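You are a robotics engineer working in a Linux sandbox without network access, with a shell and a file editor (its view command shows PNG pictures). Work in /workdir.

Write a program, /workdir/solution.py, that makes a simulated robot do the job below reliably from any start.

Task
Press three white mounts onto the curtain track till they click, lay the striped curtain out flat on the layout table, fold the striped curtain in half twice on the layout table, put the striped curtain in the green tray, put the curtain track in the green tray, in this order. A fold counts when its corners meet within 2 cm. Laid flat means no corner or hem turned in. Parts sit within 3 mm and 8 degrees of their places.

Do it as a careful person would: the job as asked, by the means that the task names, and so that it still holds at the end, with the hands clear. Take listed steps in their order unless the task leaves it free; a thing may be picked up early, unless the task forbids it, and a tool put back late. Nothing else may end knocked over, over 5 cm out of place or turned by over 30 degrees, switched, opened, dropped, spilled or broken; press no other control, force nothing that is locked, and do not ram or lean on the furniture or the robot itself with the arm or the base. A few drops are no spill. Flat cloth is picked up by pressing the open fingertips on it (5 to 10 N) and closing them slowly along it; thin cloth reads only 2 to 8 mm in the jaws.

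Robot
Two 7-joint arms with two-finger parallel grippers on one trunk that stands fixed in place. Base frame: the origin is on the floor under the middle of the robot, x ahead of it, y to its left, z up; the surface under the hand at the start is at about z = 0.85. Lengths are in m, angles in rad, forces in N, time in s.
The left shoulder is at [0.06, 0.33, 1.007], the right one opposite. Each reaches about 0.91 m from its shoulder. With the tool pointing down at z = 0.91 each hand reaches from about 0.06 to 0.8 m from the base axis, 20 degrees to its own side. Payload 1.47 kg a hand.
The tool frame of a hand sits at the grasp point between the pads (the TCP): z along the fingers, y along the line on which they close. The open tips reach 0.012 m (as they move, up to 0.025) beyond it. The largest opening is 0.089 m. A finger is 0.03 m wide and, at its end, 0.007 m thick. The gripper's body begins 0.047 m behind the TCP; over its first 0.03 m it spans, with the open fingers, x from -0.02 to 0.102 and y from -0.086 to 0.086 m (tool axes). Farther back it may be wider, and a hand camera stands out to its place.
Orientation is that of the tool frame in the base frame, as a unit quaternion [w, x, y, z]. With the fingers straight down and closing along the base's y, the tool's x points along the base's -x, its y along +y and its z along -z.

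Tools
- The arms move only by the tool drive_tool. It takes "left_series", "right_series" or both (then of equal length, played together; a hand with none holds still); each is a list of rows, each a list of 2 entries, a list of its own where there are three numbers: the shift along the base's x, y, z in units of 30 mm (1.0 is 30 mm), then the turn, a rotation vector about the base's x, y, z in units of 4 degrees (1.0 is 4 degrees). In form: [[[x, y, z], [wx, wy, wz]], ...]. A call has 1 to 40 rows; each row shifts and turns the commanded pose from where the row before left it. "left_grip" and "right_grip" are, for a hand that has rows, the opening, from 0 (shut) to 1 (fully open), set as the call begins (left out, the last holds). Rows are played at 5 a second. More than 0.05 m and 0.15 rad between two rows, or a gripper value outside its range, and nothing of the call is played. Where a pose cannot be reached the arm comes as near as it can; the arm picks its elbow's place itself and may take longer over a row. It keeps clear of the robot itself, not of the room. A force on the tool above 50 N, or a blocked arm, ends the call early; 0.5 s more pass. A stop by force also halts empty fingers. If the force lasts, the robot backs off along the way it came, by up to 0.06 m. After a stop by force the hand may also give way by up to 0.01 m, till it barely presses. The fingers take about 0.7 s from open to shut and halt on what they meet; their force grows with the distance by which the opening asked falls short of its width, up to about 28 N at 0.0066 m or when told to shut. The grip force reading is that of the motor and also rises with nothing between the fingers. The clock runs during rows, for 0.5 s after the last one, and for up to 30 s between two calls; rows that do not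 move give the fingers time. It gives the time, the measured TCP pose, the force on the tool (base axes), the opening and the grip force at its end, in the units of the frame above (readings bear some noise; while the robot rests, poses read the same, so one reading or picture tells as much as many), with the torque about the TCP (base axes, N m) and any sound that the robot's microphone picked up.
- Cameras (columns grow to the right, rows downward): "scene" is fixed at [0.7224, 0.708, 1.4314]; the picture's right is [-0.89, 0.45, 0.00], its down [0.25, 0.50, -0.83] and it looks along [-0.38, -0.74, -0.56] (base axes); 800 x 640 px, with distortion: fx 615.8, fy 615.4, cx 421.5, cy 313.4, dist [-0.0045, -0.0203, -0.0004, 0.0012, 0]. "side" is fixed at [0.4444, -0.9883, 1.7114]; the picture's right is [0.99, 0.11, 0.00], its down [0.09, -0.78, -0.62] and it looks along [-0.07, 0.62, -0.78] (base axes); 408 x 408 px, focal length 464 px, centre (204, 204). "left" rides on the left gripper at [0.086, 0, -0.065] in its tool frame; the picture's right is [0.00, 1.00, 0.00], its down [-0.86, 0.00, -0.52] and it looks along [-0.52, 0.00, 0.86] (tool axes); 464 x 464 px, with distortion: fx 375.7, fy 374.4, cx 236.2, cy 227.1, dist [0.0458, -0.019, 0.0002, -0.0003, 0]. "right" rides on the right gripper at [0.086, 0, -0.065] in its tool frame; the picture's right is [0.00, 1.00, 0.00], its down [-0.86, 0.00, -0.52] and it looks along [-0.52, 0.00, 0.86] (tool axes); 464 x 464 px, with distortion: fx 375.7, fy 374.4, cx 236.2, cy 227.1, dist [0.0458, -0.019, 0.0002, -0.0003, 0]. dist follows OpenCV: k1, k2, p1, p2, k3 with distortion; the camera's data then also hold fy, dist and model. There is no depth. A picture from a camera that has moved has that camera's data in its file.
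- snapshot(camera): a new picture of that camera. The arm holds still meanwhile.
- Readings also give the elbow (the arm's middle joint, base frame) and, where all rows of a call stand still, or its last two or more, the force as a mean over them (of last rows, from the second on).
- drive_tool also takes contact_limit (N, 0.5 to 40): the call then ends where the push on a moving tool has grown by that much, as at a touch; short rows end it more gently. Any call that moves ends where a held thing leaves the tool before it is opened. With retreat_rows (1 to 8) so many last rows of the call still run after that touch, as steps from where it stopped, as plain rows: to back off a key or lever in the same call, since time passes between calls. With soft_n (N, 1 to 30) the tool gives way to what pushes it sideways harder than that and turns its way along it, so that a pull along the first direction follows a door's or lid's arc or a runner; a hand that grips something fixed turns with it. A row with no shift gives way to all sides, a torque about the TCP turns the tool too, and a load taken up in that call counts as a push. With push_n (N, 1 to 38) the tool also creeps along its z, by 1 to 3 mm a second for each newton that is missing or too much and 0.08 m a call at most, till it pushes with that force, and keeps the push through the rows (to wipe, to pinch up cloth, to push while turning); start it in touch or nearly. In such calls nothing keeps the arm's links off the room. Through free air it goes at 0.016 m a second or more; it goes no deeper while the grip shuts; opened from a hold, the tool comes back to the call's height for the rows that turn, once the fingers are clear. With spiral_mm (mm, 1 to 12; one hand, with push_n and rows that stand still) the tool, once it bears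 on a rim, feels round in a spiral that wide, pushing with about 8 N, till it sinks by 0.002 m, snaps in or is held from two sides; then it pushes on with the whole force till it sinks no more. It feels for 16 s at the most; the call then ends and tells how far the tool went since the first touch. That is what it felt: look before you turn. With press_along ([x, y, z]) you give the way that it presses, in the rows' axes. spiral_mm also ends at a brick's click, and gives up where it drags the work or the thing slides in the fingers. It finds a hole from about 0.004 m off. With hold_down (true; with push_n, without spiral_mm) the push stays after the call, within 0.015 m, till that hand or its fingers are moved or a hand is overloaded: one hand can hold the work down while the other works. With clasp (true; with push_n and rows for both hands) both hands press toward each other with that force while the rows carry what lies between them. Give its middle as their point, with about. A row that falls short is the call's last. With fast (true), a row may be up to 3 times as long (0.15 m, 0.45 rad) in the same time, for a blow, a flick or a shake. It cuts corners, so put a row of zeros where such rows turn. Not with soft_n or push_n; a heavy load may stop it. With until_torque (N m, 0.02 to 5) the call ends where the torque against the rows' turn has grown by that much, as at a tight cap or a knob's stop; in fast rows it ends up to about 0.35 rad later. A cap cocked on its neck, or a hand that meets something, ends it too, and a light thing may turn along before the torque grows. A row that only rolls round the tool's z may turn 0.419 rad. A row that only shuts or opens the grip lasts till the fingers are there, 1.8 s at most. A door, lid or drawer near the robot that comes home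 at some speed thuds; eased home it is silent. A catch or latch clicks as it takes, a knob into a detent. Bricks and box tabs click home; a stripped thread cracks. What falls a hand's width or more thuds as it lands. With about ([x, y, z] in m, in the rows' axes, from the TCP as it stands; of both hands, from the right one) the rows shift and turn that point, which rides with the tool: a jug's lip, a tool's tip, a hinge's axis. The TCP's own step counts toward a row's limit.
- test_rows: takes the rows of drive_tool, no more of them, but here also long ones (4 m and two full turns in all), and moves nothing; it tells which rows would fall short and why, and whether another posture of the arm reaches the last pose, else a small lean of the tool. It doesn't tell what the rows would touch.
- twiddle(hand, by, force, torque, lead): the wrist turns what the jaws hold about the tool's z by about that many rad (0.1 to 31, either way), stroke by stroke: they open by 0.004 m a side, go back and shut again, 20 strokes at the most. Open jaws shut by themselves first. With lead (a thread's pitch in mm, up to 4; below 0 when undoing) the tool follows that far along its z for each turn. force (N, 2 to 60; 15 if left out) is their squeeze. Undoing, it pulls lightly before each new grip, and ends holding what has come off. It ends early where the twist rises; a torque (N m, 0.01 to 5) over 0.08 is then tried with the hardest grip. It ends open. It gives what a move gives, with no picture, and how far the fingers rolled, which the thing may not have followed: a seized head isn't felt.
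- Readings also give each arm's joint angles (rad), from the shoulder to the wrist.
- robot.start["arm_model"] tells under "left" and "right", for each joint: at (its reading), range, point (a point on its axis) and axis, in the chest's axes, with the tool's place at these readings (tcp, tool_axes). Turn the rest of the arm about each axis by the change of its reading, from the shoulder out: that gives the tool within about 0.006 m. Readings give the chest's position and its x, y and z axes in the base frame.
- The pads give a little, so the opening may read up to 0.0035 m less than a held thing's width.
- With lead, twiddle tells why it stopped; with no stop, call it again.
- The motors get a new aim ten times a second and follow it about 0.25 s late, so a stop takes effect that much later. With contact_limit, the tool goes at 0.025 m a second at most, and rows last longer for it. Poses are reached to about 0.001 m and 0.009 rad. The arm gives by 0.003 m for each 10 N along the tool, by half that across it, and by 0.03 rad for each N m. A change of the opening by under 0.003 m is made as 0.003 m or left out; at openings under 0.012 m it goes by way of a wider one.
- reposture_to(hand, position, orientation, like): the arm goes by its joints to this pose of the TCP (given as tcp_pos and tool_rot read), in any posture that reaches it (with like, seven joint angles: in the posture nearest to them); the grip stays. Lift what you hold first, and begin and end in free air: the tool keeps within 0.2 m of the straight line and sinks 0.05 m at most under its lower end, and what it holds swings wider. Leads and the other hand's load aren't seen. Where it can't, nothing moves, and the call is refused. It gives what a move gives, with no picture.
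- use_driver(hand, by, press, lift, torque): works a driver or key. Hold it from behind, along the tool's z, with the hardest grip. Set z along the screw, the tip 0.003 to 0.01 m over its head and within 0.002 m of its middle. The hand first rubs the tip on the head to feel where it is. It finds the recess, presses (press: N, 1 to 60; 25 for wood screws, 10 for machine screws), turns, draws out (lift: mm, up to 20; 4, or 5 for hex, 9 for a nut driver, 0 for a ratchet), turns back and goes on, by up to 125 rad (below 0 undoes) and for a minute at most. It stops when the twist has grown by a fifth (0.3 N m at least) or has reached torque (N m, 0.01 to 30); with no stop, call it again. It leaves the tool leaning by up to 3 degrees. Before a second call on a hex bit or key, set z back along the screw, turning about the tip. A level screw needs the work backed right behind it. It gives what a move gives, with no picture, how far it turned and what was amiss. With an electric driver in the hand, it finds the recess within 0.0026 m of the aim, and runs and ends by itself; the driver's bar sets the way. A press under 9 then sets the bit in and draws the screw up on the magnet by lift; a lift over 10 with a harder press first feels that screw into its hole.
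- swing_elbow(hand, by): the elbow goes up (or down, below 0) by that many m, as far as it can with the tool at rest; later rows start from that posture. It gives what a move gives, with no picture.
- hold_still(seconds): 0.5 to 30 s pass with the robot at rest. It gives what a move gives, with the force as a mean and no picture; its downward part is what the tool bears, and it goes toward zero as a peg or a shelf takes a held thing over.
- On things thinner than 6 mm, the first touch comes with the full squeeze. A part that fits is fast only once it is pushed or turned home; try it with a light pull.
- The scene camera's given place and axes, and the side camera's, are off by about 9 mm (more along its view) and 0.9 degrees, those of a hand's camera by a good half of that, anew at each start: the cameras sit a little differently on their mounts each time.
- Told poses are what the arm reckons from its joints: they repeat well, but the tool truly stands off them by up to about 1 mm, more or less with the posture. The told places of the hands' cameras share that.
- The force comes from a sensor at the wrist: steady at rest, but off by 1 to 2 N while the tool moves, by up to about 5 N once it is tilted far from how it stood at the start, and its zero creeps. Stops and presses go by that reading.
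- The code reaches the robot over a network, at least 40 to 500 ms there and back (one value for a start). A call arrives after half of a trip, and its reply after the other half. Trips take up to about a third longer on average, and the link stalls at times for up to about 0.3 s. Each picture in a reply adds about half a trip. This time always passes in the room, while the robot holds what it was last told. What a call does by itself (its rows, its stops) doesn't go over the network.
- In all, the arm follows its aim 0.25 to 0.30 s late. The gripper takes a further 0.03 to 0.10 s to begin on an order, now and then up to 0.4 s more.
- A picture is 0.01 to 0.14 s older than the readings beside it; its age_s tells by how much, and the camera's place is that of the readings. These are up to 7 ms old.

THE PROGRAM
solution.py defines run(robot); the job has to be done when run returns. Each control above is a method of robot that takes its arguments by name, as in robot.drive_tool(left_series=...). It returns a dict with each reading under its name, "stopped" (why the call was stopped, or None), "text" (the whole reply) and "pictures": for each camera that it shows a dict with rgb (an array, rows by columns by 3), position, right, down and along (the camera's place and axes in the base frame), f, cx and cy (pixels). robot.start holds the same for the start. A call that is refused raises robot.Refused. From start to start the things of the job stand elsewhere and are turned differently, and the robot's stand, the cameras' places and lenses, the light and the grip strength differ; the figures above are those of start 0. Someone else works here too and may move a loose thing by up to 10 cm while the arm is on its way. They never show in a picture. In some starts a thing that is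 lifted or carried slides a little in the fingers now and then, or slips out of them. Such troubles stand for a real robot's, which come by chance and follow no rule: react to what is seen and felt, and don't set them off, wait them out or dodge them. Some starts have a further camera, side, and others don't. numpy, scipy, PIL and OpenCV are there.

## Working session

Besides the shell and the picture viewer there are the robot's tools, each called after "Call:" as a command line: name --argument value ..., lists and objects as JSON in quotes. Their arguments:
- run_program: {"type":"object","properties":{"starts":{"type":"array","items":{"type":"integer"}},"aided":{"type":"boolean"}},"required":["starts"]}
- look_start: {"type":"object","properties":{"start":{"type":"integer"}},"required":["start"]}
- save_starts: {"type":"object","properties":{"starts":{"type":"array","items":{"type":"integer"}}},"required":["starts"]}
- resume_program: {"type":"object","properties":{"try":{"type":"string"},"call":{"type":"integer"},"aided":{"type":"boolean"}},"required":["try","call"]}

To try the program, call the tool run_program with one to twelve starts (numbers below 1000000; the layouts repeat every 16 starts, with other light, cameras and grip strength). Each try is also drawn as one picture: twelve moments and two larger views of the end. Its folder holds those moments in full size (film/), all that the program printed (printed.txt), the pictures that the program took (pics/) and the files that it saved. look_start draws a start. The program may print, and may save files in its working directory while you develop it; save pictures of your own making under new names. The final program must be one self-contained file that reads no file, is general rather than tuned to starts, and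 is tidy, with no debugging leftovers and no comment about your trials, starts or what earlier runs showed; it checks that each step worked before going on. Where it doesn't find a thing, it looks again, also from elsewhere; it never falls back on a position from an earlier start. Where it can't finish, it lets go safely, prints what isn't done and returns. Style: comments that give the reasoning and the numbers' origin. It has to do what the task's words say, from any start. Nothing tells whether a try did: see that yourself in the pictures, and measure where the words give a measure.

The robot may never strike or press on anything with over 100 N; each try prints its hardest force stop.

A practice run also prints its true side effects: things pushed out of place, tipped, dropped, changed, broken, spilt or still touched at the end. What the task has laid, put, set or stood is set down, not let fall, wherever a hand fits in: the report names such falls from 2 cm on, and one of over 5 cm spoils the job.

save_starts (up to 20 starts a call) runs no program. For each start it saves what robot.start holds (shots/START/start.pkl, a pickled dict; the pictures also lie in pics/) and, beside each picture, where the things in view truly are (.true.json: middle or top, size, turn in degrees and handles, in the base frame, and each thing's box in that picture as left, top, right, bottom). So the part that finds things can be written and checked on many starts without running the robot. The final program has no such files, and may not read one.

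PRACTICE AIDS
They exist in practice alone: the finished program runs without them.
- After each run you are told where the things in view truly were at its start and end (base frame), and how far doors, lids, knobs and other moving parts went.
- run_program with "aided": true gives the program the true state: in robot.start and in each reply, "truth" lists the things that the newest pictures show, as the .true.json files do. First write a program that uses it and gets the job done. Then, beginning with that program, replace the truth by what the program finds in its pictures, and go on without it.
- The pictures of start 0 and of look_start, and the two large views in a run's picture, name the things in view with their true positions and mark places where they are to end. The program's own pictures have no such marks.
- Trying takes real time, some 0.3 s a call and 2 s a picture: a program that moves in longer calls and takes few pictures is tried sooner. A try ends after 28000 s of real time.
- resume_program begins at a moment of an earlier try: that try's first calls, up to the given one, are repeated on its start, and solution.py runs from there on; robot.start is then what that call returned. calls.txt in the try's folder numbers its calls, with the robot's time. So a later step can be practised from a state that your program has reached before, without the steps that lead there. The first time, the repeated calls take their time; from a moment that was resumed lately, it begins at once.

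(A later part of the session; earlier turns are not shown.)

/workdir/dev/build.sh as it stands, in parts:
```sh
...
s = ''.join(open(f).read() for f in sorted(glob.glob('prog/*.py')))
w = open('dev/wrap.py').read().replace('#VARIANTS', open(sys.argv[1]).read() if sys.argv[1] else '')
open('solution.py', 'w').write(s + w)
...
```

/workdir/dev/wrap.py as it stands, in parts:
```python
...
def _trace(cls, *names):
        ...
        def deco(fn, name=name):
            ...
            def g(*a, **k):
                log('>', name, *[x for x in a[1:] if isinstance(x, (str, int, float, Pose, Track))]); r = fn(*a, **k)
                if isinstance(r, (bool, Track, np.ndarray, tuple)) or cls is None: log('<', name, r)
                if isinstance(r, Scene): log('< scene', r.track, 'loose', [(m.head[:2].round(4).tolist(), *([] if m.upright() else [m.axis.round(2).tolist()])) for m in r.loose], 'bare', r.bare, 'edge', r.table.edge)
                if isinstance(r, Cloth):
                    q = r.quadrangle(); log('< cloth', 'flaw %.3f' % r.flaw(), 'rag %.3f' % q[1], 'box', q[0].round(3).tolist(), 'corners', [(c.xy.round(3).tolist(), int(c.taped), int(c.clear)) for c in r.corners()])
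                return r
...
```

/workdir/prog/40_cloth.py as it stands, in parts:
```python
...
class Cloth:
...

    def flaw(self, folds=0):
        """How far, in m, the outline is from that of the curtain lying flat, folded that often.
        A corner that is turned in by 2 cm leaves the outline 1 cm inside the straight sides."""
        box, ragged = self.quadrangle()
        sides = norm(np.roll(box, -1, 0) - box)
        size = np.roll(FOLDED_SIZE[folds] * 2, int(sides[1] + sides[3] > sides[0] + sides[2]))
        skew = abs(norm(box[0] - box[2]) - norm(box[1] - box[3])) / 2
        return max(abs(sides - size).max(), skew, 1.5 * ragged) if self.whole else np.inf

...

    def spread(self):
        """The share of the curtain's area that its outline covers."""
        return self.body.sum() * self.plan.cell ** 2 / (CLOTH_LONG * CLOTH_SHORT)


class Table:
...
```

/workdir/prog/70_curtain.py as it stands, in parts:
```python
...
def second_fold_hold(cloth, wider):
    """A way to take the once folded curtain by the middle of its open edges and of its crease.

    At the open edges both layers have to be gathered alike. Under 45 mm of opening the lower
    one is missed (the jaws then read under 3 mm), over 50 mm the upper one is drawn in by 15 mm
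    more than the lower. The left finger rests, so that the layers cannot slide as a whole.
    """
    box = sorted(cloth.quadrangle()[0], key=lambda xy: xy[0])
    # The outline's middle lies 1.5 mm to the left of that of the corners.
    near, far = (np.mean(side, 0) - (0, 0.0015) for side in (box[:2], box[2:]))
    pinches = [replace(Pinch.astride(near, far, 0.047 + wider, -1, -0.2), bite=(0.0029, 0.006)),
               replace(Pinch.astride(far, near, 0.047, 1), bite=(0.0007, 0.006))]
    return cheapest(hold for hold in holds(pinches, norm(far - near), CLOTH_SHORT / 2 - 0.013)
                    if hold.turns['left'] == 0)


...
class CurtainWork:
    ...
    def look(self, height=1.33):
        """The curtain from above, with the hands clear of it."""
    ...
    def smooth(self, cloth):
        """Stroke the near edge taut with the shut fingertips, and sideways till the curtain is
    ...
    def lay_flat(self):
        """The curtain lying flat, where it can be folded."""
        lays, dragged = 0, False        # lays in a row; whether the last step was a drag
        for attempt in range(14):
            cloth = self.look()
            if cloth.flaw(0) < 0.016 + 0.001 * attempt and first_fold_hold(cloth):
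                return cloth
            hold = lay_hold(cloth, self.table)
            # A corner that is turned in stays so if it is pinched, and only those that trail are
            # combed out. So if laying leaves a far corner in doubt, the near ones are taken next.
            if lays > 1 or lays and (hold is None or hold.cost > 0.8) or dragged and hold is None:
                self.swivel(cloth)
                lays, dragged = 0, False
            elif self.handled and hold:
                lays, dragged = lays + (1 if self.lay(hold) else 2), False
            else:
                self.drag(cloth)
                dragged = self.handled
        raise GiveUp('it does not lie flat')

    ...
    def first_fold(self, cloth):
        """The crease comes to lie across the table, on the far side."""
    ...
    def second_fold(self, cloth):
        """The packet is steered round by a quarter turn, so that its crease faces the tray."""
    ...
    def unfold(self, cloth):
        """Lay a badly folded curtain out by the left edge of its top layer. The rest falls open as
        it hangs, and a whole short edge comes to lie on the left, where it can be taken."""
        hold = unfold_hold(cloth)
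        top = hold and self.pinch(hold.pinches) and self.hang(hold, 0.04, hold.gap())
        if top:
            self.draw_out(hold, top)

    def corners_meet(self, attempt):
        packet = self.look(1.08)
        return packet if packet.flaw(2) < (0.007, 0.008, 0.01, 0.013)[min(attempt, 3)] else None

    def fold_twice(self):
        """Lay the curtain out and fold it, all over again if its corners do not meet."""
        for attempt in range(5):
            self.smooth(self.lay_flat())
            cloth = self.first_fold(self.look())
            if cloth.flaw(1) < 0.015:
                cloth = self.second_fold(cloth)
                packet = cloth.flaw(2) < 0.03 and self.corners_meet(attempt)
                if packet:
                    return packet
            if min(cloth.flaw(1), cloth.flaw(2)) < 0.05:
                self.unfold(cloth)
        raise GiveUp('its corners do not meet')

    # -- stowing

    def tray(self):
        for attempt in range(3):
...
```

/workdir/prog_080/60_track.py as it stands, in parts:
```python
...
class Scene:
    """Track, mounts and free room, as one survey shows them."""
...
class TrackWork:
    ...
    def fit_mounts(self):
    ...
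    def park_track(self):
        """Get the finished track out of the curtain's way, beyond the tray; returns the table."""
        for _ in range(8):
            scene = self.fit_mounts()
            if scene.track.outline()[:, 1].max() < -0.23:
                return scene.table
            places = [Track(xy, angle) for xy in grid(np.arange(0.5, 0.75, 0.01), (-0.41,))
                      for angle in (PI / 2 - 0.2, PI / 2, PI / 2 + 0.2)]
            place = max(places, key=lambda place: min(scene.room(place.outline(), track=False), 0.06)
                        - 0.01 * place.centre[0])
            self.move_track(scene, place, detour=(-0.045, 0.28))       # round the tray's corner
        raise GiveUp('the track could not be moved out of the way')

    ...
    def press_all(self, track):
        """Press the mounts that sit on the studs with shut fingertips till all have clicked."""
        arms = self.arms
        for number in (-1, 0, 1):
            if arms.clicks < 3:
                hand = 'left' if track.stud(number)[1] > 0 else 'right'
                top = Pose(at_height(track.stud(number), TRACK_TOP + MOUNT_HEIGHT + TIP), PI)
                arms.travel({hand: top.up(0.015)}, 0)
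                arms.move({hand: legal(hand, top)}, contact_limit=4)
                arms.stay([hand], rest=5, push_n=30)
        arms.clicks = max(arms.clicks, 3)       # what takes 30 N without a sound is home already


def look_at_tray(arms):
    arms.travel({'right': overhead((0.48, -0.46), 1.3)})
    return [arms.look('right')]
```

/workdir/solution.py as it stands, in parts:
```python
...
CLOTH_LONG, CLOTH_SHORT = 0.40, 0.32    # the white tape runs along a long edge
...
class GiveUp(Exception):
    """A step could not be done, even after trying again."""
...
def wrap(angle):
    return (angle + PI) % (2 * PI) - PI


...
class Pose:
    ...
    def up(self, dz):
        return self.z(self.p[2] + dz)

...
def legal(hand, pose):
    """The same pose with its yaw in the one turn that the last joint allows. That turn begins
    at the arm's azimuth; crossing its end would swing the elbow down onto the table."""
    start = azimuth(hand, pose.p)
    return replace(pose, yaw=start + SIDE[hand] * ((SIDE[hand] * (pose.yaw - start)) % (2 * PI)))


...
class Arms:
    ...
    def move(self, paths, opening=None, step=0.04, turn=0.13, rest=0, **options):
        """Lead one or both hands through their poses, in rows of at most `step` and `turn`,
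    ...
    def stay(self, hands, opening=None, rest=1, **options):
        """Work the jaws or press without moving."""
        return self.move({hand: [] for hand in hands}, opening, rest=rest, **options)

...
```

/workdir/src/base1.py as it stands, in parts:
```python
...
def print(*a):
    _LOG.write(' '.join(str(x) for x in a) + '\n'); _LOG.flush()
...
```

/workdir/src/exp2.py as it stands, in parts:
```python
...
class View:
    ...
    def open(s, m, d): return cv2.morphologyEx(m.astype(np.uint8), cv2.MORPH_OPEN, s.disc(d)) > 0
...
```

```bash
cd /workdir; cp -r prog prog_081; python3 - <<'E'
import re
def sub(f, a, b):
    s = open(f).read(); assert s.count(a) == 1, (f, a); open(f, 'w').write(s.replace(a, b))
f = 'prog/70_curtain.py'
sub(f, '''    def corners_meet(self, attempt):
        packet = self.look(1.08)
        return packet if packet.flaw(2) < (0.007, 0.008, 0.01, 0.013)[min(attempt, 3)] else None

    def fold_twice(self):
        """Lay the curtain out and fold it, all over again if its corners do not meet."""
        for attempt in range(5):
            self.smooth(self.lay_flat())
            cloth = self.first_fold(self.look())
            if cloth.flaw(1) < 0.015:
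                cloth = self.second_fold(cloth)
                packet = cloth.flaw(2) < 0.03 and self.corners_meet(attempt)
                if packet:
                    return packet
            if min(cloth.flaw(1), cloth.flaw(2)) < 0.05:
                self.unfold(cloth)
        raise GiveUp('its corners do not meet')
''', '''    def fold_twice(self):
        """Lay the curtain out and fold it, all over again if its corners do not meet. Layers
        that are 2 cm apart put the outline 11 mm off; the later the attempt, the more may pass."""
        for leeway in (0.011, 0.013, 0.016):
            self.smooth(self.lay_flat())
            cloth = self.first_fold(self.look())
            if cloth.flaw(1) < 0.015:
                cloth = self.second_fold(cloth)
            if cloth.flaw(2) < 0.03:
                cloth = self.look(1.08)
                if cloth.flaw(2) < leeway:
                    print(f'Folded; the outline is true to {1000 * cloth.flaw(2):.0f} mm.')
                    return cloth
            if min(cloth.flaw(1), cloth.flaw(2)) < 0.05:
                self.unfold(cloth)
        raise GiveUp('its corners do not meet')
''')
sub(f, 'for attempt in range(14):', 'for attempt in range(9):')
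sub(f, 'bite=(0.0029, 0.006)', 'bite=(0.0028, 0.006)')
f = 'prog/60_track.py'
sub(f, '''                arms.move({hand: legal(hand, top)}, contact_limit=4)
                arms.stay([hand], rest=5, push_n=30)
''', '''                if not arms.move({hand: legal(hand, top.up(-0.007))}, contact_limit=4):
                    return      # a bare stud is 14 mm lower, so there is no mount after all
                arms.stay([hand], rest=5, push_n=30)
''')
sub(f, '''        for _ in range(8):
            scene = Scene(look_at_tray(self.arms), self.first)
''', '''        for _ in range(8):
            if self.arms.clicks < 3:
                self.fit_mounts()
            scene = Scene(look_at_tray(self.arms), self.first)
''')
f = 'prog/40_cloth.py'
sub(f, '''
    def spread(self):
        """The share of the curtain's area that its outline covers."""
        return self.body.sum() * self.plan.cell ** 2 / (CLOTH_LONG * CLOTH_SHORT)
''', '')
sub(f, 'def flaw(self, folds=0):', 'def flaw(self, folds):')
sub('dev/wrap.py', "'flaw %.3f' % r.flaw()", "'flaw %.3f %.3f %.4f' % (r.flaw(0), r.flaw(1), r.flaw(2))")
E
dev/build.sh ""; grep -n "open(" solution.py; cat dev/t50.py | head -30
```

```text
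1923:_LOG = open('log.txt', 'w')
1967:    errors, d = pickle.load(open(f'/workdir/runs/{name}/state.pkl', 'rb'))
1973:    n = int(open('/workdir/dev/counter').read()); open('/workdir/dev/counter', 'w').write(str(n + 1)); return n
from mock import *
_m = Mock.move
Mock.move = lambda s, paths, opening=None, **k: (print('open', opening) if opening is not None else 0, _m(s, paths, None, **k))[1]
W, c, e = cloth_at('76.65:111'); W.arms.width = lambda h: 0.0035
print(e['curtain']); W.look = lambda *a: c
h = second_fold_hold(c, 0); print(h.turns, h.free(), h.gap())
c.flaw = lambda f: 1
W.second_fold(c)
print('UNFOLD'); W, c, e = cloth_at('80.45:127'); W.arms.width = lambda h: 0.0035
print(e['curtain']); h = unfold_hold(c); print(h.turns, h.free(), h.gap()); W.unfold(c)
W, c, e = cloth_at('76.65:111'); h = unfold_hold(c); print(h and (h.turns, h.free(), h.gap()))
```

Call:
run_program --starts '[100,101,102,103,104,105,106,107,108,109,110,111]'

```text
start 100: the program ran to its end; ended at 384 s after 244 calls; force stops 0; side effects: none; picture: runs/082_start100/film.png
truly, at the start (base frame, m): curtain track middle [0.606, -0.048, 0.86], turned 77.0 degrees; track mount middle [0.706, 0.279, 0.861], turned 180.0 degrees; track mount middle [0.688, 0.232, 0.861], turned -23.0 degrees; track mount middle [0.594, 0.386, 0.861], turned -6.0 degrees; striped curtain middle [0.42, 0.305, 0.865], its own corners [[0.398, 0.416, 0.851], [0.312, 0.309, 0.858], [0.529, 0.245, 0.851], [0.506, 0.399, 0.851]], 29% lying open; layout table top [0.49, -0.1, 0.85], turned -90.0 degrees; green tray top [0.435, -0.48, 0.854], turned -90.0 degrees; van curtain middle [0.43, 0.649, 0.851], its own corners [[0.267, 0.859, 0.851], [0.267, 0.455, 0.851], [0.585, 0.447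, 0.851], [0.584, 0.849, 0.851]], 100% lying open
truly, at the end (base frame, m): curtain track middle [0.435, -0.388, 0.864], turned 180.0 degrees; track mount middle [0.32, -0.388, 0.877], turned -90.0 degrees; track mount middle [0.435, -0.388, 0.877], turned 37.0 degrees; track mount middle [0.55, -0.388, 0.877], turned 83.0 degrees; striped curtain middle [0.434, -0.519, 0.857], its own corners [[0.337, -0.437, 0.857], [0.338, -0.439, 0.86], [0.331, -0.444, 0.855], [0.338, -0.436, 0.855]], 25% lying open; layout table top [0.49, -0.1, 0.85], turned -90.0 degrees; green tray top [0.435, -0.48, 0.854], turned -90.0 degrees; kit tray middle [0.435, -0.48, 0.867], turned -90.0 degrees; van curtain middle [0.43, 0.649, 0.851], its own corners [[0.267, 0.859, 0.851], [0.267, 0.455, 0.851], [0.585, 0.447, 0.851], [0.584, 0.849, 0.851]], 100% lying open; lining carpet piece middle [0.502, -0.782, 0.851], its own corners [[0.38, -0.657, 0.854], [0.375, -0.895, 0.851], [0.616, -0.902, 0.852], [0.621, -0.663, 0.851]], 100% lying open
Folded; the outline is true to 6 mm.
Done.

start 101: the program ran to its end; ended at 533 s after 351 calls; force stops 0; side effects: kit tray was pushed out of place; picture: runs/082_start101/film.png
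truly, at the start (base frame, m): curtain track middle [0.646, 0.013, 0.86], turned 75.0 degrees; track mount middle [0.45, -0.033, 0.861], turned 101.0 degrees; track mount middle [0.704, 0.223, 0.861], turned -139.0 degrees; track mount middle [0.41, 0.095, 0.861], turned -114.0 degrees; striped curtain middle [0.372, 0.22, 0.865], its own corners [[0.35, 0.332, 0.851], [0.257, 0.21, 0.851], [0.481, 0.146, 0.851], [0.459, 0.316, 0.851]], 28% lying open; layout table top [0.44, -0.15, 0.85], turned -90.0 degrees; green tray top [0.385, -0.53, 0.854], turned -90.0 degrees
truly, at the end (base frame, m): curtain track middle [0.643, -0.477, 0.862], turned 141.0 degrees; track mount middle [0.74, -0.539, 0.865], turned 140.0 degrees; track mount middle [0.651, -0.466, 0.864], turned -43.0 degrees; track mount middle [0.561, -0.394, 0.862], turned -56.0 degrees; striped curtain middle [0.458, -0.574, 0.858], its own corners [[0.483, -0.447, 0.859], [0.475, -0.464, 0.859], [0.466, -0.447, 0.856], [0.487, -0.446, 0.858]], 27% lying open; layout table top [0.44, -0.15, 0.85], turned -90.0 degrees; green tray top [0.473, -0.551, 0.855], turned -134.0 degrees; van curtain middle [0.38, 0.599, 0.851], its own corners [[0.217, 0.809, 0.851], [0.217, 0.405, 0.851], [0.535, 0.397, 0.851], [0.534, 0.799, 0.851]], 100% lying open; kit tray middle [0.473, -0.551, 0.868], turned -134.0 degrees
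Folded; the outline is true to 8 mm.
Not done: putting the track in the tray (the track is not in the tray)

start 102: the program ran to its end; ended at 1199 s after 690 calls; force stops 0; side effects: none; picture: runs/082_start102/film.png
truly, at the start (base frame, m): curtain track middle [0.559, 0.172, 0.86], turned -176.0 degrees; track mount middle [0.532, 0.379, 0.861], turned -33.0 degrees; track mount middle [0.684, -0.001, 0.861], turned -33.0 degrees; track mount middle [0.606, -0.179, 0.861], turned 148.0 degrees; striped curtain middle [0.37, 0.355, 0.865], its own corners [[0.348, 0.466, 0.851], [0.262, 0.359, 0.858], [0.479, 0.295, 0.851], [0.456, 0.449, 0.851]], 29% lying open; layout table top [0.44, -0.05, 0.85], turned -90.0 degrees; green tray top [0.385, -0.43, 0.854], turned -90.0 degrees
truly, at the end (base frame, m): curtain track middle [0.651, -0.41, 0.86], turned -90.0 degrees; track mount middle [0.651, -0.525, 0.873], turned 146.0 degrees; track mount middle [0.65, -0.295, 0.873], turned 117.0 degrees; track mount middle [0.651, -0.41, 0.873], turned -50.0 degrees; striped curtain middle [0.38, -0.042, 0.856], its own corners [[0.485, 0.088, 0.851], [0.438, -0.088, 0.853], [0.189, -0.032, 0.862], [0.244, 0.081, 0.86]], 51% lying open; layout table top [0.44, -0.05, 0.85], turned -90.0 degrees; green tray top [0.385, -0.43, 0.854], turned -90.0 degrees; kit tray middle [0.385, -0.43, 0.867], turned -90.0 degrees; van curtain middle [0.38, 0.699, 0.851], its own corners [[0.217, 0.909, 0.851], [0.217, 0.505, 0.851], [0.535, 0.497, 0.851], [0.534, 0.899, 0.851]], 100% lying open; lining carpet piece middle [0.452, -0.732, 0.851], its own corners [[0.33, -0.607, 0.854], [0.325, -0.845, 0.851], [0.566, -0.852, 0.852], [0.571,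 -0.613, 0.851]], 100% lying open
Not done: laying out and folding the curtain (its corners do not meet); putting the curtain in the tray; putting the track in the tray

start 103: the program ran to its end; ended at 422 s after 253 calls; force stops 0; side effects: none; picture: runs/082_start103/film.png
truly, at the start (base frame, m): curtain track middle [0.58, 0.003, 0.86], turned -150.0 degrees; track mount middle [0.679, 0.287, 0.861], turned -23.0 degrees; track mount middle [0.641, 0.124, 0.861], turned 121.0 degrees; track mount middle [0.691, 0.358, 0.861], turned 53.0 degrees; striped curtain middle [0.47, 0.305, 0.865], its own corners [[0.448, 0.416, 0.851], [0.362, 0.309, 0.858], [0.579, 0.245, 0.851], [0.556, 0.399, 0.851]], 29% lying open; layout table top [0.54, -0.1, 0.85], turned -90.0 degrees; green tray top [0.485, -0.48, 0.854], turned -90.0 degrees
truly, at the end (base frame, m): curtain track middle [0.489, -0.386, 0.864], turned -180.0 degrees; track mount middle [0.374, -0.386, 0.877], turned -112.0 degrees; track mount middle [0.604, -0.385, 0.877], turned 40.0 degrees; track mount middle [0.489, -0.386, 0.877], turned 143.0 degrees; striped curtain middle [0.485, -0.514, 0.857], its own corners [[0.386, -0.438, 0.864], [0.386, -0.438, 0.866], [0.382, -0.44, 0.855], [0.387, -0.434, 0.857]], 25% lying open; layout table top [0.54, -0.1, 0.85], turned -90.0 degrees; green tray top [0.485, -0.48, 0.854], turned -90.0 degrees; kit tray middle [0.485, -0.48, 0.867], turned -90.0 degrees; van curtain middle [0.48, 0.649, 0.851], its own corners [[0.317, 0.859, 0.851], [0.317, 0.455, 0.851], [0.635, 0.447, 0.851], [0.634, 0.849, 0.851]], 100% lying open
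Folded; the outline is true to 4 mm.
Done.

start 104: the program ran to its end; ended at 424 s after 254 calls; force stops 0; side effects: none; picture: runs/082_start104/film.png
truly, at the start (base frame, m): curtain track middle [0.549, 0.208, 0.86], turned -5.0 degrees; track mount middle [0.752, 0.315, 0.861], turned 127.0 degrees; track mount middle [0.633, 0.29, 0.861], turned -108.0 degrees; track mount middle [0.592, 0.111, 0.861], turned -16.0 degrees; striped curtain middle [0.42, 0.405, 0.865], its own corners [[0.398, 0.516, 0.851], [0.312, 0.409, 0.858], [0.529, 0.345, 0.851], [0.506, 0.499, 0.851]], 29% lying open; layout table top [0.49, 0.0, 0.85], turned -90.0 degrees; green tray top [0.435, -0.38, 0.854], turned -90.0 degrees
truly, at the end (base frame, m): curtain track middle [0.436, -0.288, 0.864], turned 0.0 degrees; track mount middle [0.321, -0.288, 0.877], turned -145.0 degrees; track mount middle [0.551, -0.287, 0.877], turned -17.0 degrees; track mount middle [0.436, -0.288, 0.877], turned 89.0 degrees; striped curtain middle [0.433, -0.419, 0.857], its own corners [[0.336, -0.342, 0.856], [0.336, -0.342, 0.862], [0.329, -0.347, 0.855], [0.335, -0.34, 0.855]], 26% lying open; layout table top [0.49, 0.0, 0.85], turned -90.0 degrees; green tray top [0.435, -0.38, 0.854], turned -90.0 degrees; kit tray middle [0.435, -0.38, 0.867], turned -90.0 degrees; lining carpet piece middle [0.502, -0.682, 0.851], its own corners [[0.38, -0.557, 0.854], [0.375, -0.795, 0.851], [0.616, -0.802, 0.852], [0.621, -0.563, 0.851]], 100% lying open; van curtain middle [0.43, 0.749, 0.851], its own corners [[0.267, 0.959, 0.851], [0.267, 0.555, 0.851], [0.585, 0.547, 0.851], [0.584, 0.949, 0.851]], 100% lying open
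Folded; the outline is true to 6 mm.
Done.

start 105: the program ran to its end; ended at 470 s after 286 calls; force stops 0; side effects: none; picture: runs/082_start105/film.png
truly, at the start (base frame, m): curtain track middle [0.569, 0.241, 0.86], turned 2.0 degrees; track mount middle [0.608, 0.463, 0.861], turned 69.0 degrees; track mount middle [0.654, 0.336, 0.861], turned -9.0 degrees; track mount middle [0.622, -0.045, 0.861], turned -124.0 degrees; striped curtain middle [0.33, 0.374, 0.871], its own corners [[0.318, 0.487, 0.851], [0.221, 0.371, 0.851], [0.447, 0.327, 0.851], [0.392, 0.444, 0.851]], 23% lying open; layout table top [0.44, 0.0, 0.85], turned -90.0 degrees; green tray top [0.385, -0.38, 0.854], turned -90.0 degrees; van curtain middle [0.38, 0.749, 0.851], its own corners [[0.217, 0.959, 0.851], [0.217, 0.555, 0.851], [0.535, 0.547, 0.851], [0.534, 0.949, 0.851]], 100% lying open
truly, at the end (base frame, m): curtain track middle [0.384, -0.286, 0.864], turned 0.0 degrees; track mount middle [0.499, -0.286, 0.877], turned 144.0 degrees; track mount middle [0.384, -0.286, 0.877], turned 81.0 degrees; track mount middle [0.269, -0.286, 0.877], turned -65.0 degrees; striped curtain middle [0.382, -0.423, 0.857], its own corners [[0.283, -0.344, 0.855], [0.287, -0.342, 0.856], [0.279, -0.349, 0.855], [0.297, -0.355, 0.855]], 25% lying open; layout table top [0.44, 0.0, 0.85], turned -90.0 degrees; green tray top [0.385, -0.38, 0.854], turned -90.0 degrees; kit tray middle [0.385, -0.38, 0.867], turned -90.0 degrees; lining carpet piece middle [0.452, -0.682, 0.851], its own corners [[0.33, -0.557, 0.854], [0.325, -0.795, 0.851], [0.566, -0.802, 0.852], [0.571, -0.563, 0.851]], 100% lying open; van curtain middle [0.38, 0.749, 0.851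], its own corners [[0.217, 0.959, 0.851], [0.217, 0.555, 0.851], [0.535, 0.547, 0.851], [0.534, 0.949, 0.851]], 100% lying open
Folded; the outline is true to 5 mm.
Done.

start 106: the program ran to its end; ended at 557 s after 355 calls; force stops 0; side effects: none; picture: runs/082_start106/film.png
truly, at the start (base frame, m): curtain track middle [0.658, -0.145, 0.86], turned -166.0 degrees; track mount middle [0.698, 0.057, 0.861], turned -150.0 degrees; track mount middle [0.616, 0.248, 0.861], turned 143.0 degrees; track mount middle [0.574, -0.012, 0.861], turned -86.0 degrees; striped curtain middle [0.457, 0.256, 0.868], its own corners [[0.441, 0.374, 0.851], [0.349, 0.249, 0.851], [0.572, 0.192, 0.851], [0.522, 0.348, 0.851]], 26% lying open; layout table top [0.54, -0.1, 0.85], turned -90.0 degrees; green tray top [0.485, -0.48, 0.854], turned -90.0 degrees
truly, at the end (base frame, m): curtain track middle [0.74, -0.41, 0.86], turned -90.0 degrees; track mount middle [0.74, -0.295, 0.873], turned -120.0 degrees; track mount middle [0.741, -0.525, 0.873], turned 159.0 degrees; track mount middle [0.74, -0.41, 0.873], turned 65.0 degrees; striped curtain middle [0.433, -0.153, 0.86], its own corners [[0.477, 0.004, 0.851], [0.418, -0.048, 0.852], [0.4, -0.138, 0.85], [0.471, -0.136, 0.852]], 27% lying open; layout table top [0.54, -0.1, 0.85], turned -90.0 degrees; green tray top [0.485, -0.48, 0.854], turned -90.0 degrees; kit tray middle [0.485, -0.48, 0.867], turned -90.0 degrees; van curtain middle [0.48, 0.649, 0.851], its own corners [[0.317, 0.859, 0.851], [0.317, 0.455, 0.851], [0.635, 0.447, 0.851], [0.634, 0.849, 0.851]], 100% lying open
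Not done: laying out and folding the curtain (it does not lie flat); putting the curtain in the tray; putting the track in the tray

start 107: the program ran to its end; ended at 420 s after 287 calls; force stops 1, the hardest at 50 N; side effects: kit tray was pushed out of place; picture: runs/082_start107/film.png
truly, at the start (base frame, m): curtain track middle [0.751, -0.066, 0.86], turned 63.0 degrees; track mount middle [0.614, 0.13, 0.861], turned 98.0 degrees; track mount middle [0.503, -0.06, 0.861], turned -24.0 degrees; track mount middle [0.663, 0.184, 0.861], turned 134.0 degrees; striped curtain middle [0.47, 0.255, 0.865], its own corners [[0.448, 0.366, 0.851], [0.362, 0.259, 0.858], [0.579, 0.195, 0.851], [0.556, 0.349, 0.851]], 29% lying open; layout table top [0.54, -0.15, 0.85], turned -90.0 degrees; green tray top [0.485, -0.53, 0.854], turned -90.0 degrees; kit tray middle [0.485, -0.53, 0.867], turned -90.0 degrees
truly, at the end (base frame, m): curtain track middle [0.74, -0.408, 0.86], turned -79.0 degrees; track mount middle [0.74, -0.408, 0.873], turned -55.0 degrees; track mount middle [0.763, -0.521, 0.873], turned -42.0 degrees; track mount middle [0.717, -0.295, 0.873], turned -19.0 degrees; striped curtain middle [0.455, -0.513, 0.859], its own corners [[0.344, -0.453, 0.857], [0.348, -0.454, 0.861], [0.343, -0.456, 0.855], [0.346, -0.45, 0.856]], 22% lying open; layout table top [0.54, -0.15, 0.85], turned -90.0 degrees; green tray top [0.442, -0.442, 0.854], turned -81.0 degrees; kit tray middle [0.442, -0.442, 0.867], turned -81.0 degrees; van curtain middle [0.48, 0.599, 0.851], its own corners [[0.317, 0.809, 0.851], [0.317, 0.405, 0.851], [0.635, 0.397, 0.851], [0.634, 0.799, 0.851]], 100% lying open
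Folded; the outline is true to 4 mm.
Not done: putting the curtain in the tray (it is not wholly in the tray); putting the track in the tray

start 108: the program ran to its end; ended at 471 s after 293 calls; force stops 0; side effects: none; picture: runs/082_start108/film.png
truly, at the start (base frame, m): curtain track middle [0.624, -0.045, 0.86], turned 172.0 degrees; track mount middle [0.581, 0.025, 0.861], turned 45.0 degrees; track mount middle [0.701, -0.223, 0.861], turned -124.0 degrees; track mount middle [0.68, 0.247, 0.861], turned -20.0 degrees; striped curtain middle [0.37, 0.205, 0.865], its own corners [[0.348, 0.316, 0.851], [0.262, 0.209, 0.858], [0.479, 0.145, 0.851], [0.456, 0.299, 0.851]], 29% lying open; layout table top [0.44, -0.2, 0.85], turned -90.0 degrees; green tray top [0.385, -0.58, 0.854], turned -90.0 degrees
truly, at the end (base frame, m): curtain track middle [0.384, -0.487, 0.865], turned 0.0 degrees; track mount middle [0.499, -0.486, 0.878], turned 166.0 degrees; track mount middle [0.269, -0.485, 0.878], turned -49.0 degrees; track mount middle [0.384, -0.485, 0.878], turned 85.0 degrees; striped curtain middle [0.389, -0.594, 0.857], its own corners [[0.316, -0.489, 0.855], [0.296, -0.53, 0.859], [0.298, -0.504, 0.857], [0.313, -0.488, 0.854]], 27% lying open; layout table top [0.44, -0.2, 0.85], turned -90.0 degrees; green tray top [0.385, -0.58, 0.854], turned -90.0 degrees; van curtain middle [0.38, 0.549, 0.851], its own corners [[0.217, 0.759, 0.851], [0.217, 0.355, 0.851], [0.535, 0.347, 0.851], [0.534, 0.749, 0.851]], 100% lying open; kit tray middle [0.385, -0.58, 0.867], turned -90.0 degrees
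Folded; the outline is true to 10 mm.
Done.

start 109: the program ran to its end; ended at 428 s after 248 calls; force stops 0; side effects: none; picture: runs/082_start109/film.png
truly, at the start (base frame, m): curtain track middle [0.63, -0.111, 0.86], turned 27.0 degrees; track mount middle [0.654, 0.393, 0.861], turned -122.0 degrees; track mount middle [0.686, 0.185, 0.861], turned 41.0 degrees; track mount middle [0.76, 0.304, 0.861], turned -19.0 degrees; striped curtain middle [0.378, 0.294, 0.868], its own corners [[0.379, 0.395, 0.851], [0.265, 0.29, 0.851], [0.478, 0.177, 0.851], [0.447, 0.368, 0.851]], 25% lying open; layout table top [0.49, -0.1, 0.85], turned -90.0 degrees; green tray top [0.435, -0.48, 0.854], turned -90.0 degrees; van curtain middle [0.43, 0.649, 0.851], its own corners [[0.267, 0.859, 0.851], [0.267, 0.455, 0.851], [0.585, 0.447, 0.851], [0.584, 0.849, 0.851]], 100% lying open
truly, at the end (base frame, m): curtain track middle [0.437, -0.387, 0.864], turned 0.0 degrees; track mount middle [0.322, -0.386, 0.877], turned 146.0 degrees; track mount middle [0.437, -0.387, 0.877], turned -34.0 degrees; track mount middle [0.552, -0.387, 0.877], turned -109.0 degrees; striped curtain middle [0.435, -0.517, 0.857], its own corners [[0.338, -0.433, 0.859], [0.338, -0.434, 0.86], [0.337, -0.442, 0.855], [0.343, -0.431, 0.855]], 25% lying open; layout table top [0.49, -0.1, 0.85], turned -90.0 degrees; green tray top [0.435, -0.48, 0.854], turned -90.0 degrees; kit tray middle [0.435, -0.48, 0.867], turned -90.0 degrees; van curtain middle [0.43, 0.649, 0.851], its own corners [[0.267, 0.859, 0.851], [0.267, 0.455, 0.851], [0.585, 0.447, 0.851], [0.584, 0.849, 0.851]], 100% lying open; lining carpet piece middle [0.502, -0.782, 0.851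], its own corners [[0.38, -0.657, 0.854], [0.375, -0.895, 0.851], [0.616, -0.902, 0.852], [0.621, -0.663, 0.851]], 100% lying open
Folded; the outline is true to 4 mm.
Done.

start 110: the program ran to its end; ended at 918 s after 517 calls; force stops 0; side effects: none; picture: runs/082_start110/film.png
truly, at the start (base frame, m): curtain track middle [0.514, 0.087, 0.86], turned 142.0 degrees; track mount middle [0.774, 0.117, 0.861], turned -28.0 degrees; track mount middle [0.689, 0.384, 0.861], turned 57.0 degrees; track mount middle [0.637, -0.196, 0.861], turned -41.0 degrees; striped curtain middle [0.47, 0.355, 0.865], its own corners [[0.448, 0.466, 0.851], [0.362, 0.359, 0.858], [0.579, 0.295, 0.851], [0.556, 0.449, 0.851]], 29% lying open; layout table top [0.54, -0.05, 0.85], turned -90.0 degrees; green tray top [0.485, -0.43, 0.854], turned -90.0 degrees; kit tray middle [0.485, -0.43, 0.867], turned -90.0 degrees
truly, at the end (base frame, m): curtain track middle [0.488, -0.335, 0.864], turned 180.0 degrees; track mount middle [0.373, -0.335, 0.877], turned 79.0 degrees; track mount middle [0.488, -0.335, 0.877], turned 147.0 degrees; track mount middle [0.603, -0.336, 0.877], turned 34.0 degrees; striped curtain middle [0.482, -0.458, 0.858], its own corners [[0.384, -0.379, 0.855], [0.392, -0.373, 0.855], [0.389, -0.372, 0.855], [0.386, -0.373, 0.855]], 25% lying open; layout table top [0.54, -0.05, 0.85], turned -90.0 degrees; green tray top [0.485, -0.43, 0.854], turned -90.0 degrees; kit tray middle [0.485, -0.43, 0.867], turned -90.0 degrees; van curtain middle [0.48, 0.699, 0.851], its own corners [[0.317, 0.909, 0.851], [0.317, 0.505, 0.851], [0.635, 0.497, 0.851], [0.634, 0.899, 0.851]], 100% lying open; lining carpet piece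 middle [0.552, -0.732, 0.851], its own corners [[0.43, -0.607, 0.854], [0.425, -0.845, 0.851], [0.666, -0.852, 0.852], [0.671, -0.613, 0.851]], 100% lying open
Folded; the outline is true to 4 mm.
Done.

start 111: the program ran to its end; ended at 498 s after 342 calls; force stops 0; side effects: kit tray was pushed out of place; picture: runs/082_start111/film.png
truly, at the start (base frame, m): curtain track middle [0.63, 0.068, 0.86], turned -92.0 degrees; track mount middle [0.695, 0.218, 0.861], turned -51.0 degrees; track mount middle [0.566, 0.225, 0.861], turned 143.0 degrees; track mount middle [0.678, -0.032, 0.861], turned 105.0 degrees; striped curtain middle [0.42, 0.405, 0.865], its own corners [[0.398, 0.516, 0.851], [0.312, 0.409, 0.858], [0.529, 0.345, 0.851], [0.506, 0.499, 0.851]], 29% lying open; layout table top [0.49, 0.0, 0.85], turned -90.0 degrees; green tray top [0.435, -0.38, 0.854], turned -90.0 degrees; kit tray middle [0.435, -0.38, 0.867], turned -90.0 degrees
truly, at the end (base frame, m): curtain track middle [0.7, -0.411, 0.86], turned -90.0 degrees; track mount middle [0.7, -0.411, 0.873], turned -33.0 degrees; track mount middle [0.699, -0.526, 0.873], turned 157.0 degrees; track mount middle [0.701, -0.296, 0.873], turned 76.0 degrees; striped curtain middle [0.401, -0.365, 0.859], its own corners [[0.291, -0.309, 0.862], [0.292, -0.311, 0.864], [0.286, -0.312, 0.855], [0.289, -0.307, 0.855]], 22% lying open; layout table top [0.49, 0.0, 0.85], turned -90.0 degrees; green tray top [0.386, -0.294, 0.854], turned -78.0 degrees; kit tray middle [0.386, -0.294, 0.867], turned -78.0 degrees; lining carpet piece middle [0.502, -0.682, 0.851], its own corners [[0.38, -0.557, 0.854], [0.375, -0.795, 0.851], [0.616, -0.802, 0.852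], [0.621, -0.563, 0.851]], 100% lying open; van curtain middle [0.43, 0.749, 0.851], its own corners [[0.267, 0.959, 0.851], [0.267, 0.555, 0.851], [0.585, 0.547, 0.851], [0.584, 0.949, 0.851]], 100% lying open
Folded; the outline is true to 4 mm.
Not done: putting the curtain in the tray (it is not wholly in the tray); putting the track in the tray
```

```bash
cd /workdir/dev; for s in 107 111; do echo == $s; n=$(grep -n '^> tow' ../runs/082_start$s/log.txt | head -1 | cut -d: -f1); tail -n +$((n-8)) ../runs/082_start$s/log.txt | grep -v '^   J' | head -42 | cut -c1-260; done
```

```text
== 107
[226 snaps  {'camera': 'left'} t=330 real 1]  
< cloth flaw 0.200 0.127 0.0036 rag 0.002 box [[0.336, -0.142], [0.545, -0.139], [0.542, 0.03], [0.335, 0.027]] corners [([0.337, -0.143], 0, 0), ([0.546, -0.14], 0, 0), ([0.543, 0.029], 0, 0), ([0.335, 0.026], 0, 1)]
[227 drive l9 r9 {'fast': True, 'left_grip': 1.0, 'right_grip': 1.0} t=333 real 3]  stops so far: 1, the hardest at 50 N
[228 snaps  {'camera': 'right'} t=333 real 1]  
> find_tray
< find_tray Tray(centre=array([ 0.486, -0.529]), angle=0.0)
> tow
> pinch
[229 drive l9 r9 {'fast': True, 'left_grip': 1.0, 'right_grip': 0.45} t=336 real 3]  stops so far: 1, the hardest at 50 N
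[230 drive r2 {} t=337 real 1]  stops so far: 1, the hardest at 50 N | r [0.4407, -0.137, 0.9455] F[-0.8, -0.5, 0.0] w0.0397 gf0.0
[231 drive r3 {} t=338 real 4]  stops so far: 1, the hardest at 50 N | r [0.4401, -0.1368, 0.8789] F[-0.2, -0.1, 0.1] w0.0397 gf0.1
[232 drive r2 {'push_n': 7} t=339 real 10]  stops so far: 1, the hardest at 50 N | r [0.4409, -0.1365, 0.8762] F[-1.7, -0.6, 4.9] w0.04 gf0.5
[233 drive r1 {'push_n': 7, 'right_grip': 0.34} t=340 real 14]  stops so far: 1, the hardest at 50 N | r [0.4413, -0.1312, 0.8764] F[0.1, -0.1, 5.9] w0.0305 gf0.2
[234 drive r1 {'push_n': 7, 'right_grip': 0.22} t=342 real 15]  stops so far: 1, the hardest at 50 N | r [0.4405, -0.1263, 0.8768] F[1.1, -0.3, 5.7] w0.0208 gf0.1
[235 drive r1 {'push_n': 7, 'right_grip': 0.11} t=343 real 16]  stops so far: 1, the hardest at 50 N | r [0.4403, -0.1225, 0.8773] F[0.1, -2.3, 8.9] w0.0092 gf6.7
[236 drive r1 {'push_n': 7, 'right_grip': 0.0} t=344 real 19]  stops so far: 1, the hardest at 50 N | r [0.4394, -0.1167, 0.8772] F[-0.6, -1.9, 6.7] w0.0032 gf27.8
[237 drive r3 {} t=345 real 19]  stops so far: 1, the hardest at 50 N | r [0.4381, -0.1163, 0.8814] F[-0.3, -0.2, 0.2] w0.0032 gf27.9
< pinch True
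[238 drive r9 {} t=348 real 41]  stops so far: 1, the hardest at 50 N | r [0.4649, -0.2647, 0.9903] F[0.0, -0.6, -0.4] w0.0032 gf27.4
[239 drive r15 {} t=351 real 60]  stops so far: 1, the hardest at 50 N | r [0.4861, -0.569, 0.99] F[-0.2, -0.2, 0.0] w0.0032 gf27.9
[240 drive r4 {} t=353 real 25]  stops so far: 1, the hardest at 50 N | r [0.4864, -0.619, 0.8947] F[-0.5, -0.2, 0.6] w0.0032 gf28.4
[241 drive r1 {'right_grip': 0.67} t=354 real 16]  stops so far: 1, the hardest at 50 N | r [0.4867, -0.6185, 0.8946] F[-0.2, -0.3, 0.2] w0.0605 gf0.0
[242 drive r2 {} t=355 real 15]  stops so far: 1, the hardest at 50 N
> look
[243 drive l9 r9 {'fast': True, 'left_grip': 1.0, 'right_grip': 1.0} t=358 real 3]  stops so far: 1, the hardest at 50 N
[244 snaps  {'camera': 'right'} t=358 real 3]  
< cloth flaw 0.205 0.132 0.0074 rag 0.005 box [[0.389, -0.665], [0.591, -0.657], [0.588, -0.491], [0.384, -0.498]] corners [([0.392, -0.666], 0, 0), ([0.589, -0.659], 0, 0), ([0.587, -0.492], 0, 0), ([0.384, -0.498], 0, 1)]
[245 drive l4 r4 {'fast': True, 'left_grip': 1.0, 'right_grip': 1.0} t=360 real 2]  stops so far: 1, the hardest at 50 N
[246 snaps  {'camera': 'right'} t=360 real 1]  
> find_tray
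< find_tray Tray(centre=array([ 0.486, -0.529]), angle=0.0)
[247 drive l4 r4 {'fast': True, 'left_grip': 1.0, 'right_grip': 1.0} t=361 real 2]  stops so far: 1, the hardest at 50 N
[248 snaps  {'camera': 'right'} t=361 real 2]  
> find_tray
< find_tray Tray(centre=array([ 0.486, -0.529]), angle=0.0)
> tow
> pinch
[249 drive l9 r9 {'fast': True, 'left_grip': 1.0, 'right_grip': 0.45} t=364 real 3]  stops so far: 1, the hardest at 50 N
[250 drive r2 {} t=365 real 1]  stops so far: 1, the hardest at 50 N | r [0.4897, -0.6562, 0.9453] F[-0.8, -0.5, 0.3] w0.04 gf0.1
[251 drive r3 {} t=366 real 8]  stops so far: 1, the hardest at 50 N | r [0.4909, -0.6576, 0.8805] F[-0.8, 0.5, 3.9] w0.04 gf1.1
[252 drive r2 {'push_n': 7} t=368 real 13]  stops so far: 1, the hardest at 50 N | r [0.4909, -0.6576, 0.8804] F[-0.7, 0.2, 6.8] w0.0405 gf1.0
[253 drive r1 {'push_n': 7, 'right_grip': 0.34} t=369 real 14]  stops so far: 1, the hardest at 50 N | r [0.4906, -0.6535, 0.8812] F[0.7, -1.8, 5.9] w0.0313 gf1.7
== 111
[232 snaps  {'camera': 'left'} t=351 real 2]  
< cloth flaw 0.201 0.128 0.0039 rag 0.003 box [[0.275, -0.14], [0.485, -0.138], [0.484, 0.033], [0.278, 0.031]] corners [([0.275, -0.138], 0, 0), ([0.484, -0.136], 0, 0), ([0.484, 0.032], 0, 0), ([0.277, 0.029], 0, 1)]
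[233 drive l9 r9 {'fast': True, 'left_grip': 1.0, 'right_grip': 1.0} t=354 real 3]  
[234 snaps  {'camera': 'right'} t=354 real 2]  
> find_tray
< find_tray Tray(centre=array([ 0.435, -0.381]), angle=0.0)
> tow
> pinch
[235 drive l9 r9 {'fast': True, 'left_grip': 1.0, 'right_grip': 0.45} t=357 real 4]  
[236 drive r2 {} t=358 real 1]   | r [0.3801, -0.1344, 0.9456] F[0.6, -0.3, 0.2] w0.0398 gf0.1
[237 drive r3 {} t=359 real 4]   | r [0.3802, -0.135, 0.8787] F[0.4, -0.2, -0.3] w0.0398 gf0.2
[238 drive r2 {'push_n': 7} t=360 real 12]   | r [0.3805, -0.1345, 0.8765] F[-0.3, -0.4, 6.4] w0.0402 gf0.4
[239 drive r1 {'push_n': 7, 'right_grip': 0.34} t=361 real 11]   | r [0.3805, -0.1299, 0.8774] F[2.0, -0.3, 6.7] w0.0304 gf0.7
[240 drive r1 {'push_n': 7, 'right_grip': 0.22} t=362 real 14]   | r [0.3798, -0.1243, 0.8769] F[2.3, 0.0, 6.6] w0.0179 gf0.5
[241 drive r1 {'push_n': 7, 'right_grip': 0.11} t=364 real 22]   | r [0.3797, -0.1207, 0.8781] F[0.7, -2.2, 9.4] w0.0094 gf2.4
[242 drive r1 {'push_n': 7, 'right_grip': 0.0} t=365 real 17]   | r [0.3788, -0.1148, 0.8778] F[0.6, -2.6, 7.5] w0.0031 gf27.3
[243 drive r3 {} t=366 real 20]   | r [0.3772, -0.1154, 0.8815] F[0.7, -0.9, 0.1] w0.0027 gf28.5
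< pinch True
[244 drive r6 {} t=368 real 32]   | r [0.4101, -0.1829, 0.9835] F[0.6, -0.1, -0.2] w0.0027 gf28.3
[245 drive r14 {} t=372 real 67]   | r [0.4346, -0.4211, 0.9897] F[0.3, -0.1, 0.1] w0.0027 gf28.1
[246 drive r4 {} t=373 real 31]   | r [0.4347, -0.4713, 0.8946] F[0.3, 0.0, 0.2] w0.0027 gf28.4
[247 drive r1 {'right_grip': 0.67} t=374 real 20]   | r [0.4348, -0.4713, 0.8949] F[0.5, -0.1, -0.1] w0.0601 gf0.0
[248 drive r2 {} t=375 real 10]  
> look
[249 drive l9 r9 {'fast': True, 'left_grip': 1.0, 'right_grip': 1.0} t=378 real 3]  
[250 snaps  {'camera': 'right'} t=378 real 2]  
< cloth flaw 0.207 0.134 0.0073 rag 0.004 box [[0.34, -0.517], [0.539, -0.509], [0.536, -0.343], [0.329, -0.352]] corners [([0.342, -0.518], 0, 0), ([0.539, -0.51], 0, 0), ([0.535, -0.345], 0, 0), ([0.329, -0.353], 0, 1)]
[251 drive l4 r4 {'fast': True, 'left_grip': 1.0, 'right_grip': 1.0} t=380 real 2]  
[252 snaps  {'camera': 'right'} t=380 real 1]  
> find_tray
< find_tray Tray(centre=array([ 0.435, -0.38 ]), angle=0.0)
[253 drive l4 r4 {'fast': True, 'left_grip': 1.0, 'right_grip': 1.0} t=382 real 2]  
[254 snaps  {'camera': 'right'} t=382 real 1]  
> find_tray
< find_tray None
[255 drive l4 r4 {'fast': True, 'left_grip': 1.0, 'right_grip': 1.0} t=383 real 2]  
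[256 snaps  {'camera': 'right'} t=383 real 1]  
[257 drive l11 r11 {'fast': True, 'left_grip': 1.0, 'right_grip': 1.0} t=386 real 3]  
[258 snaps  {'camera': 'left'} t=386 real 1]  
[259 snaps  {'camera': 'right'} t=386 real 2]  
[260 drive l6 r6 {'fast': True, 'left_grip': 1.0, 'right_grip': 1.0} t=390 real 3]  
[261 snaps  {'camera': 'right'} t=390 real 1]  
```

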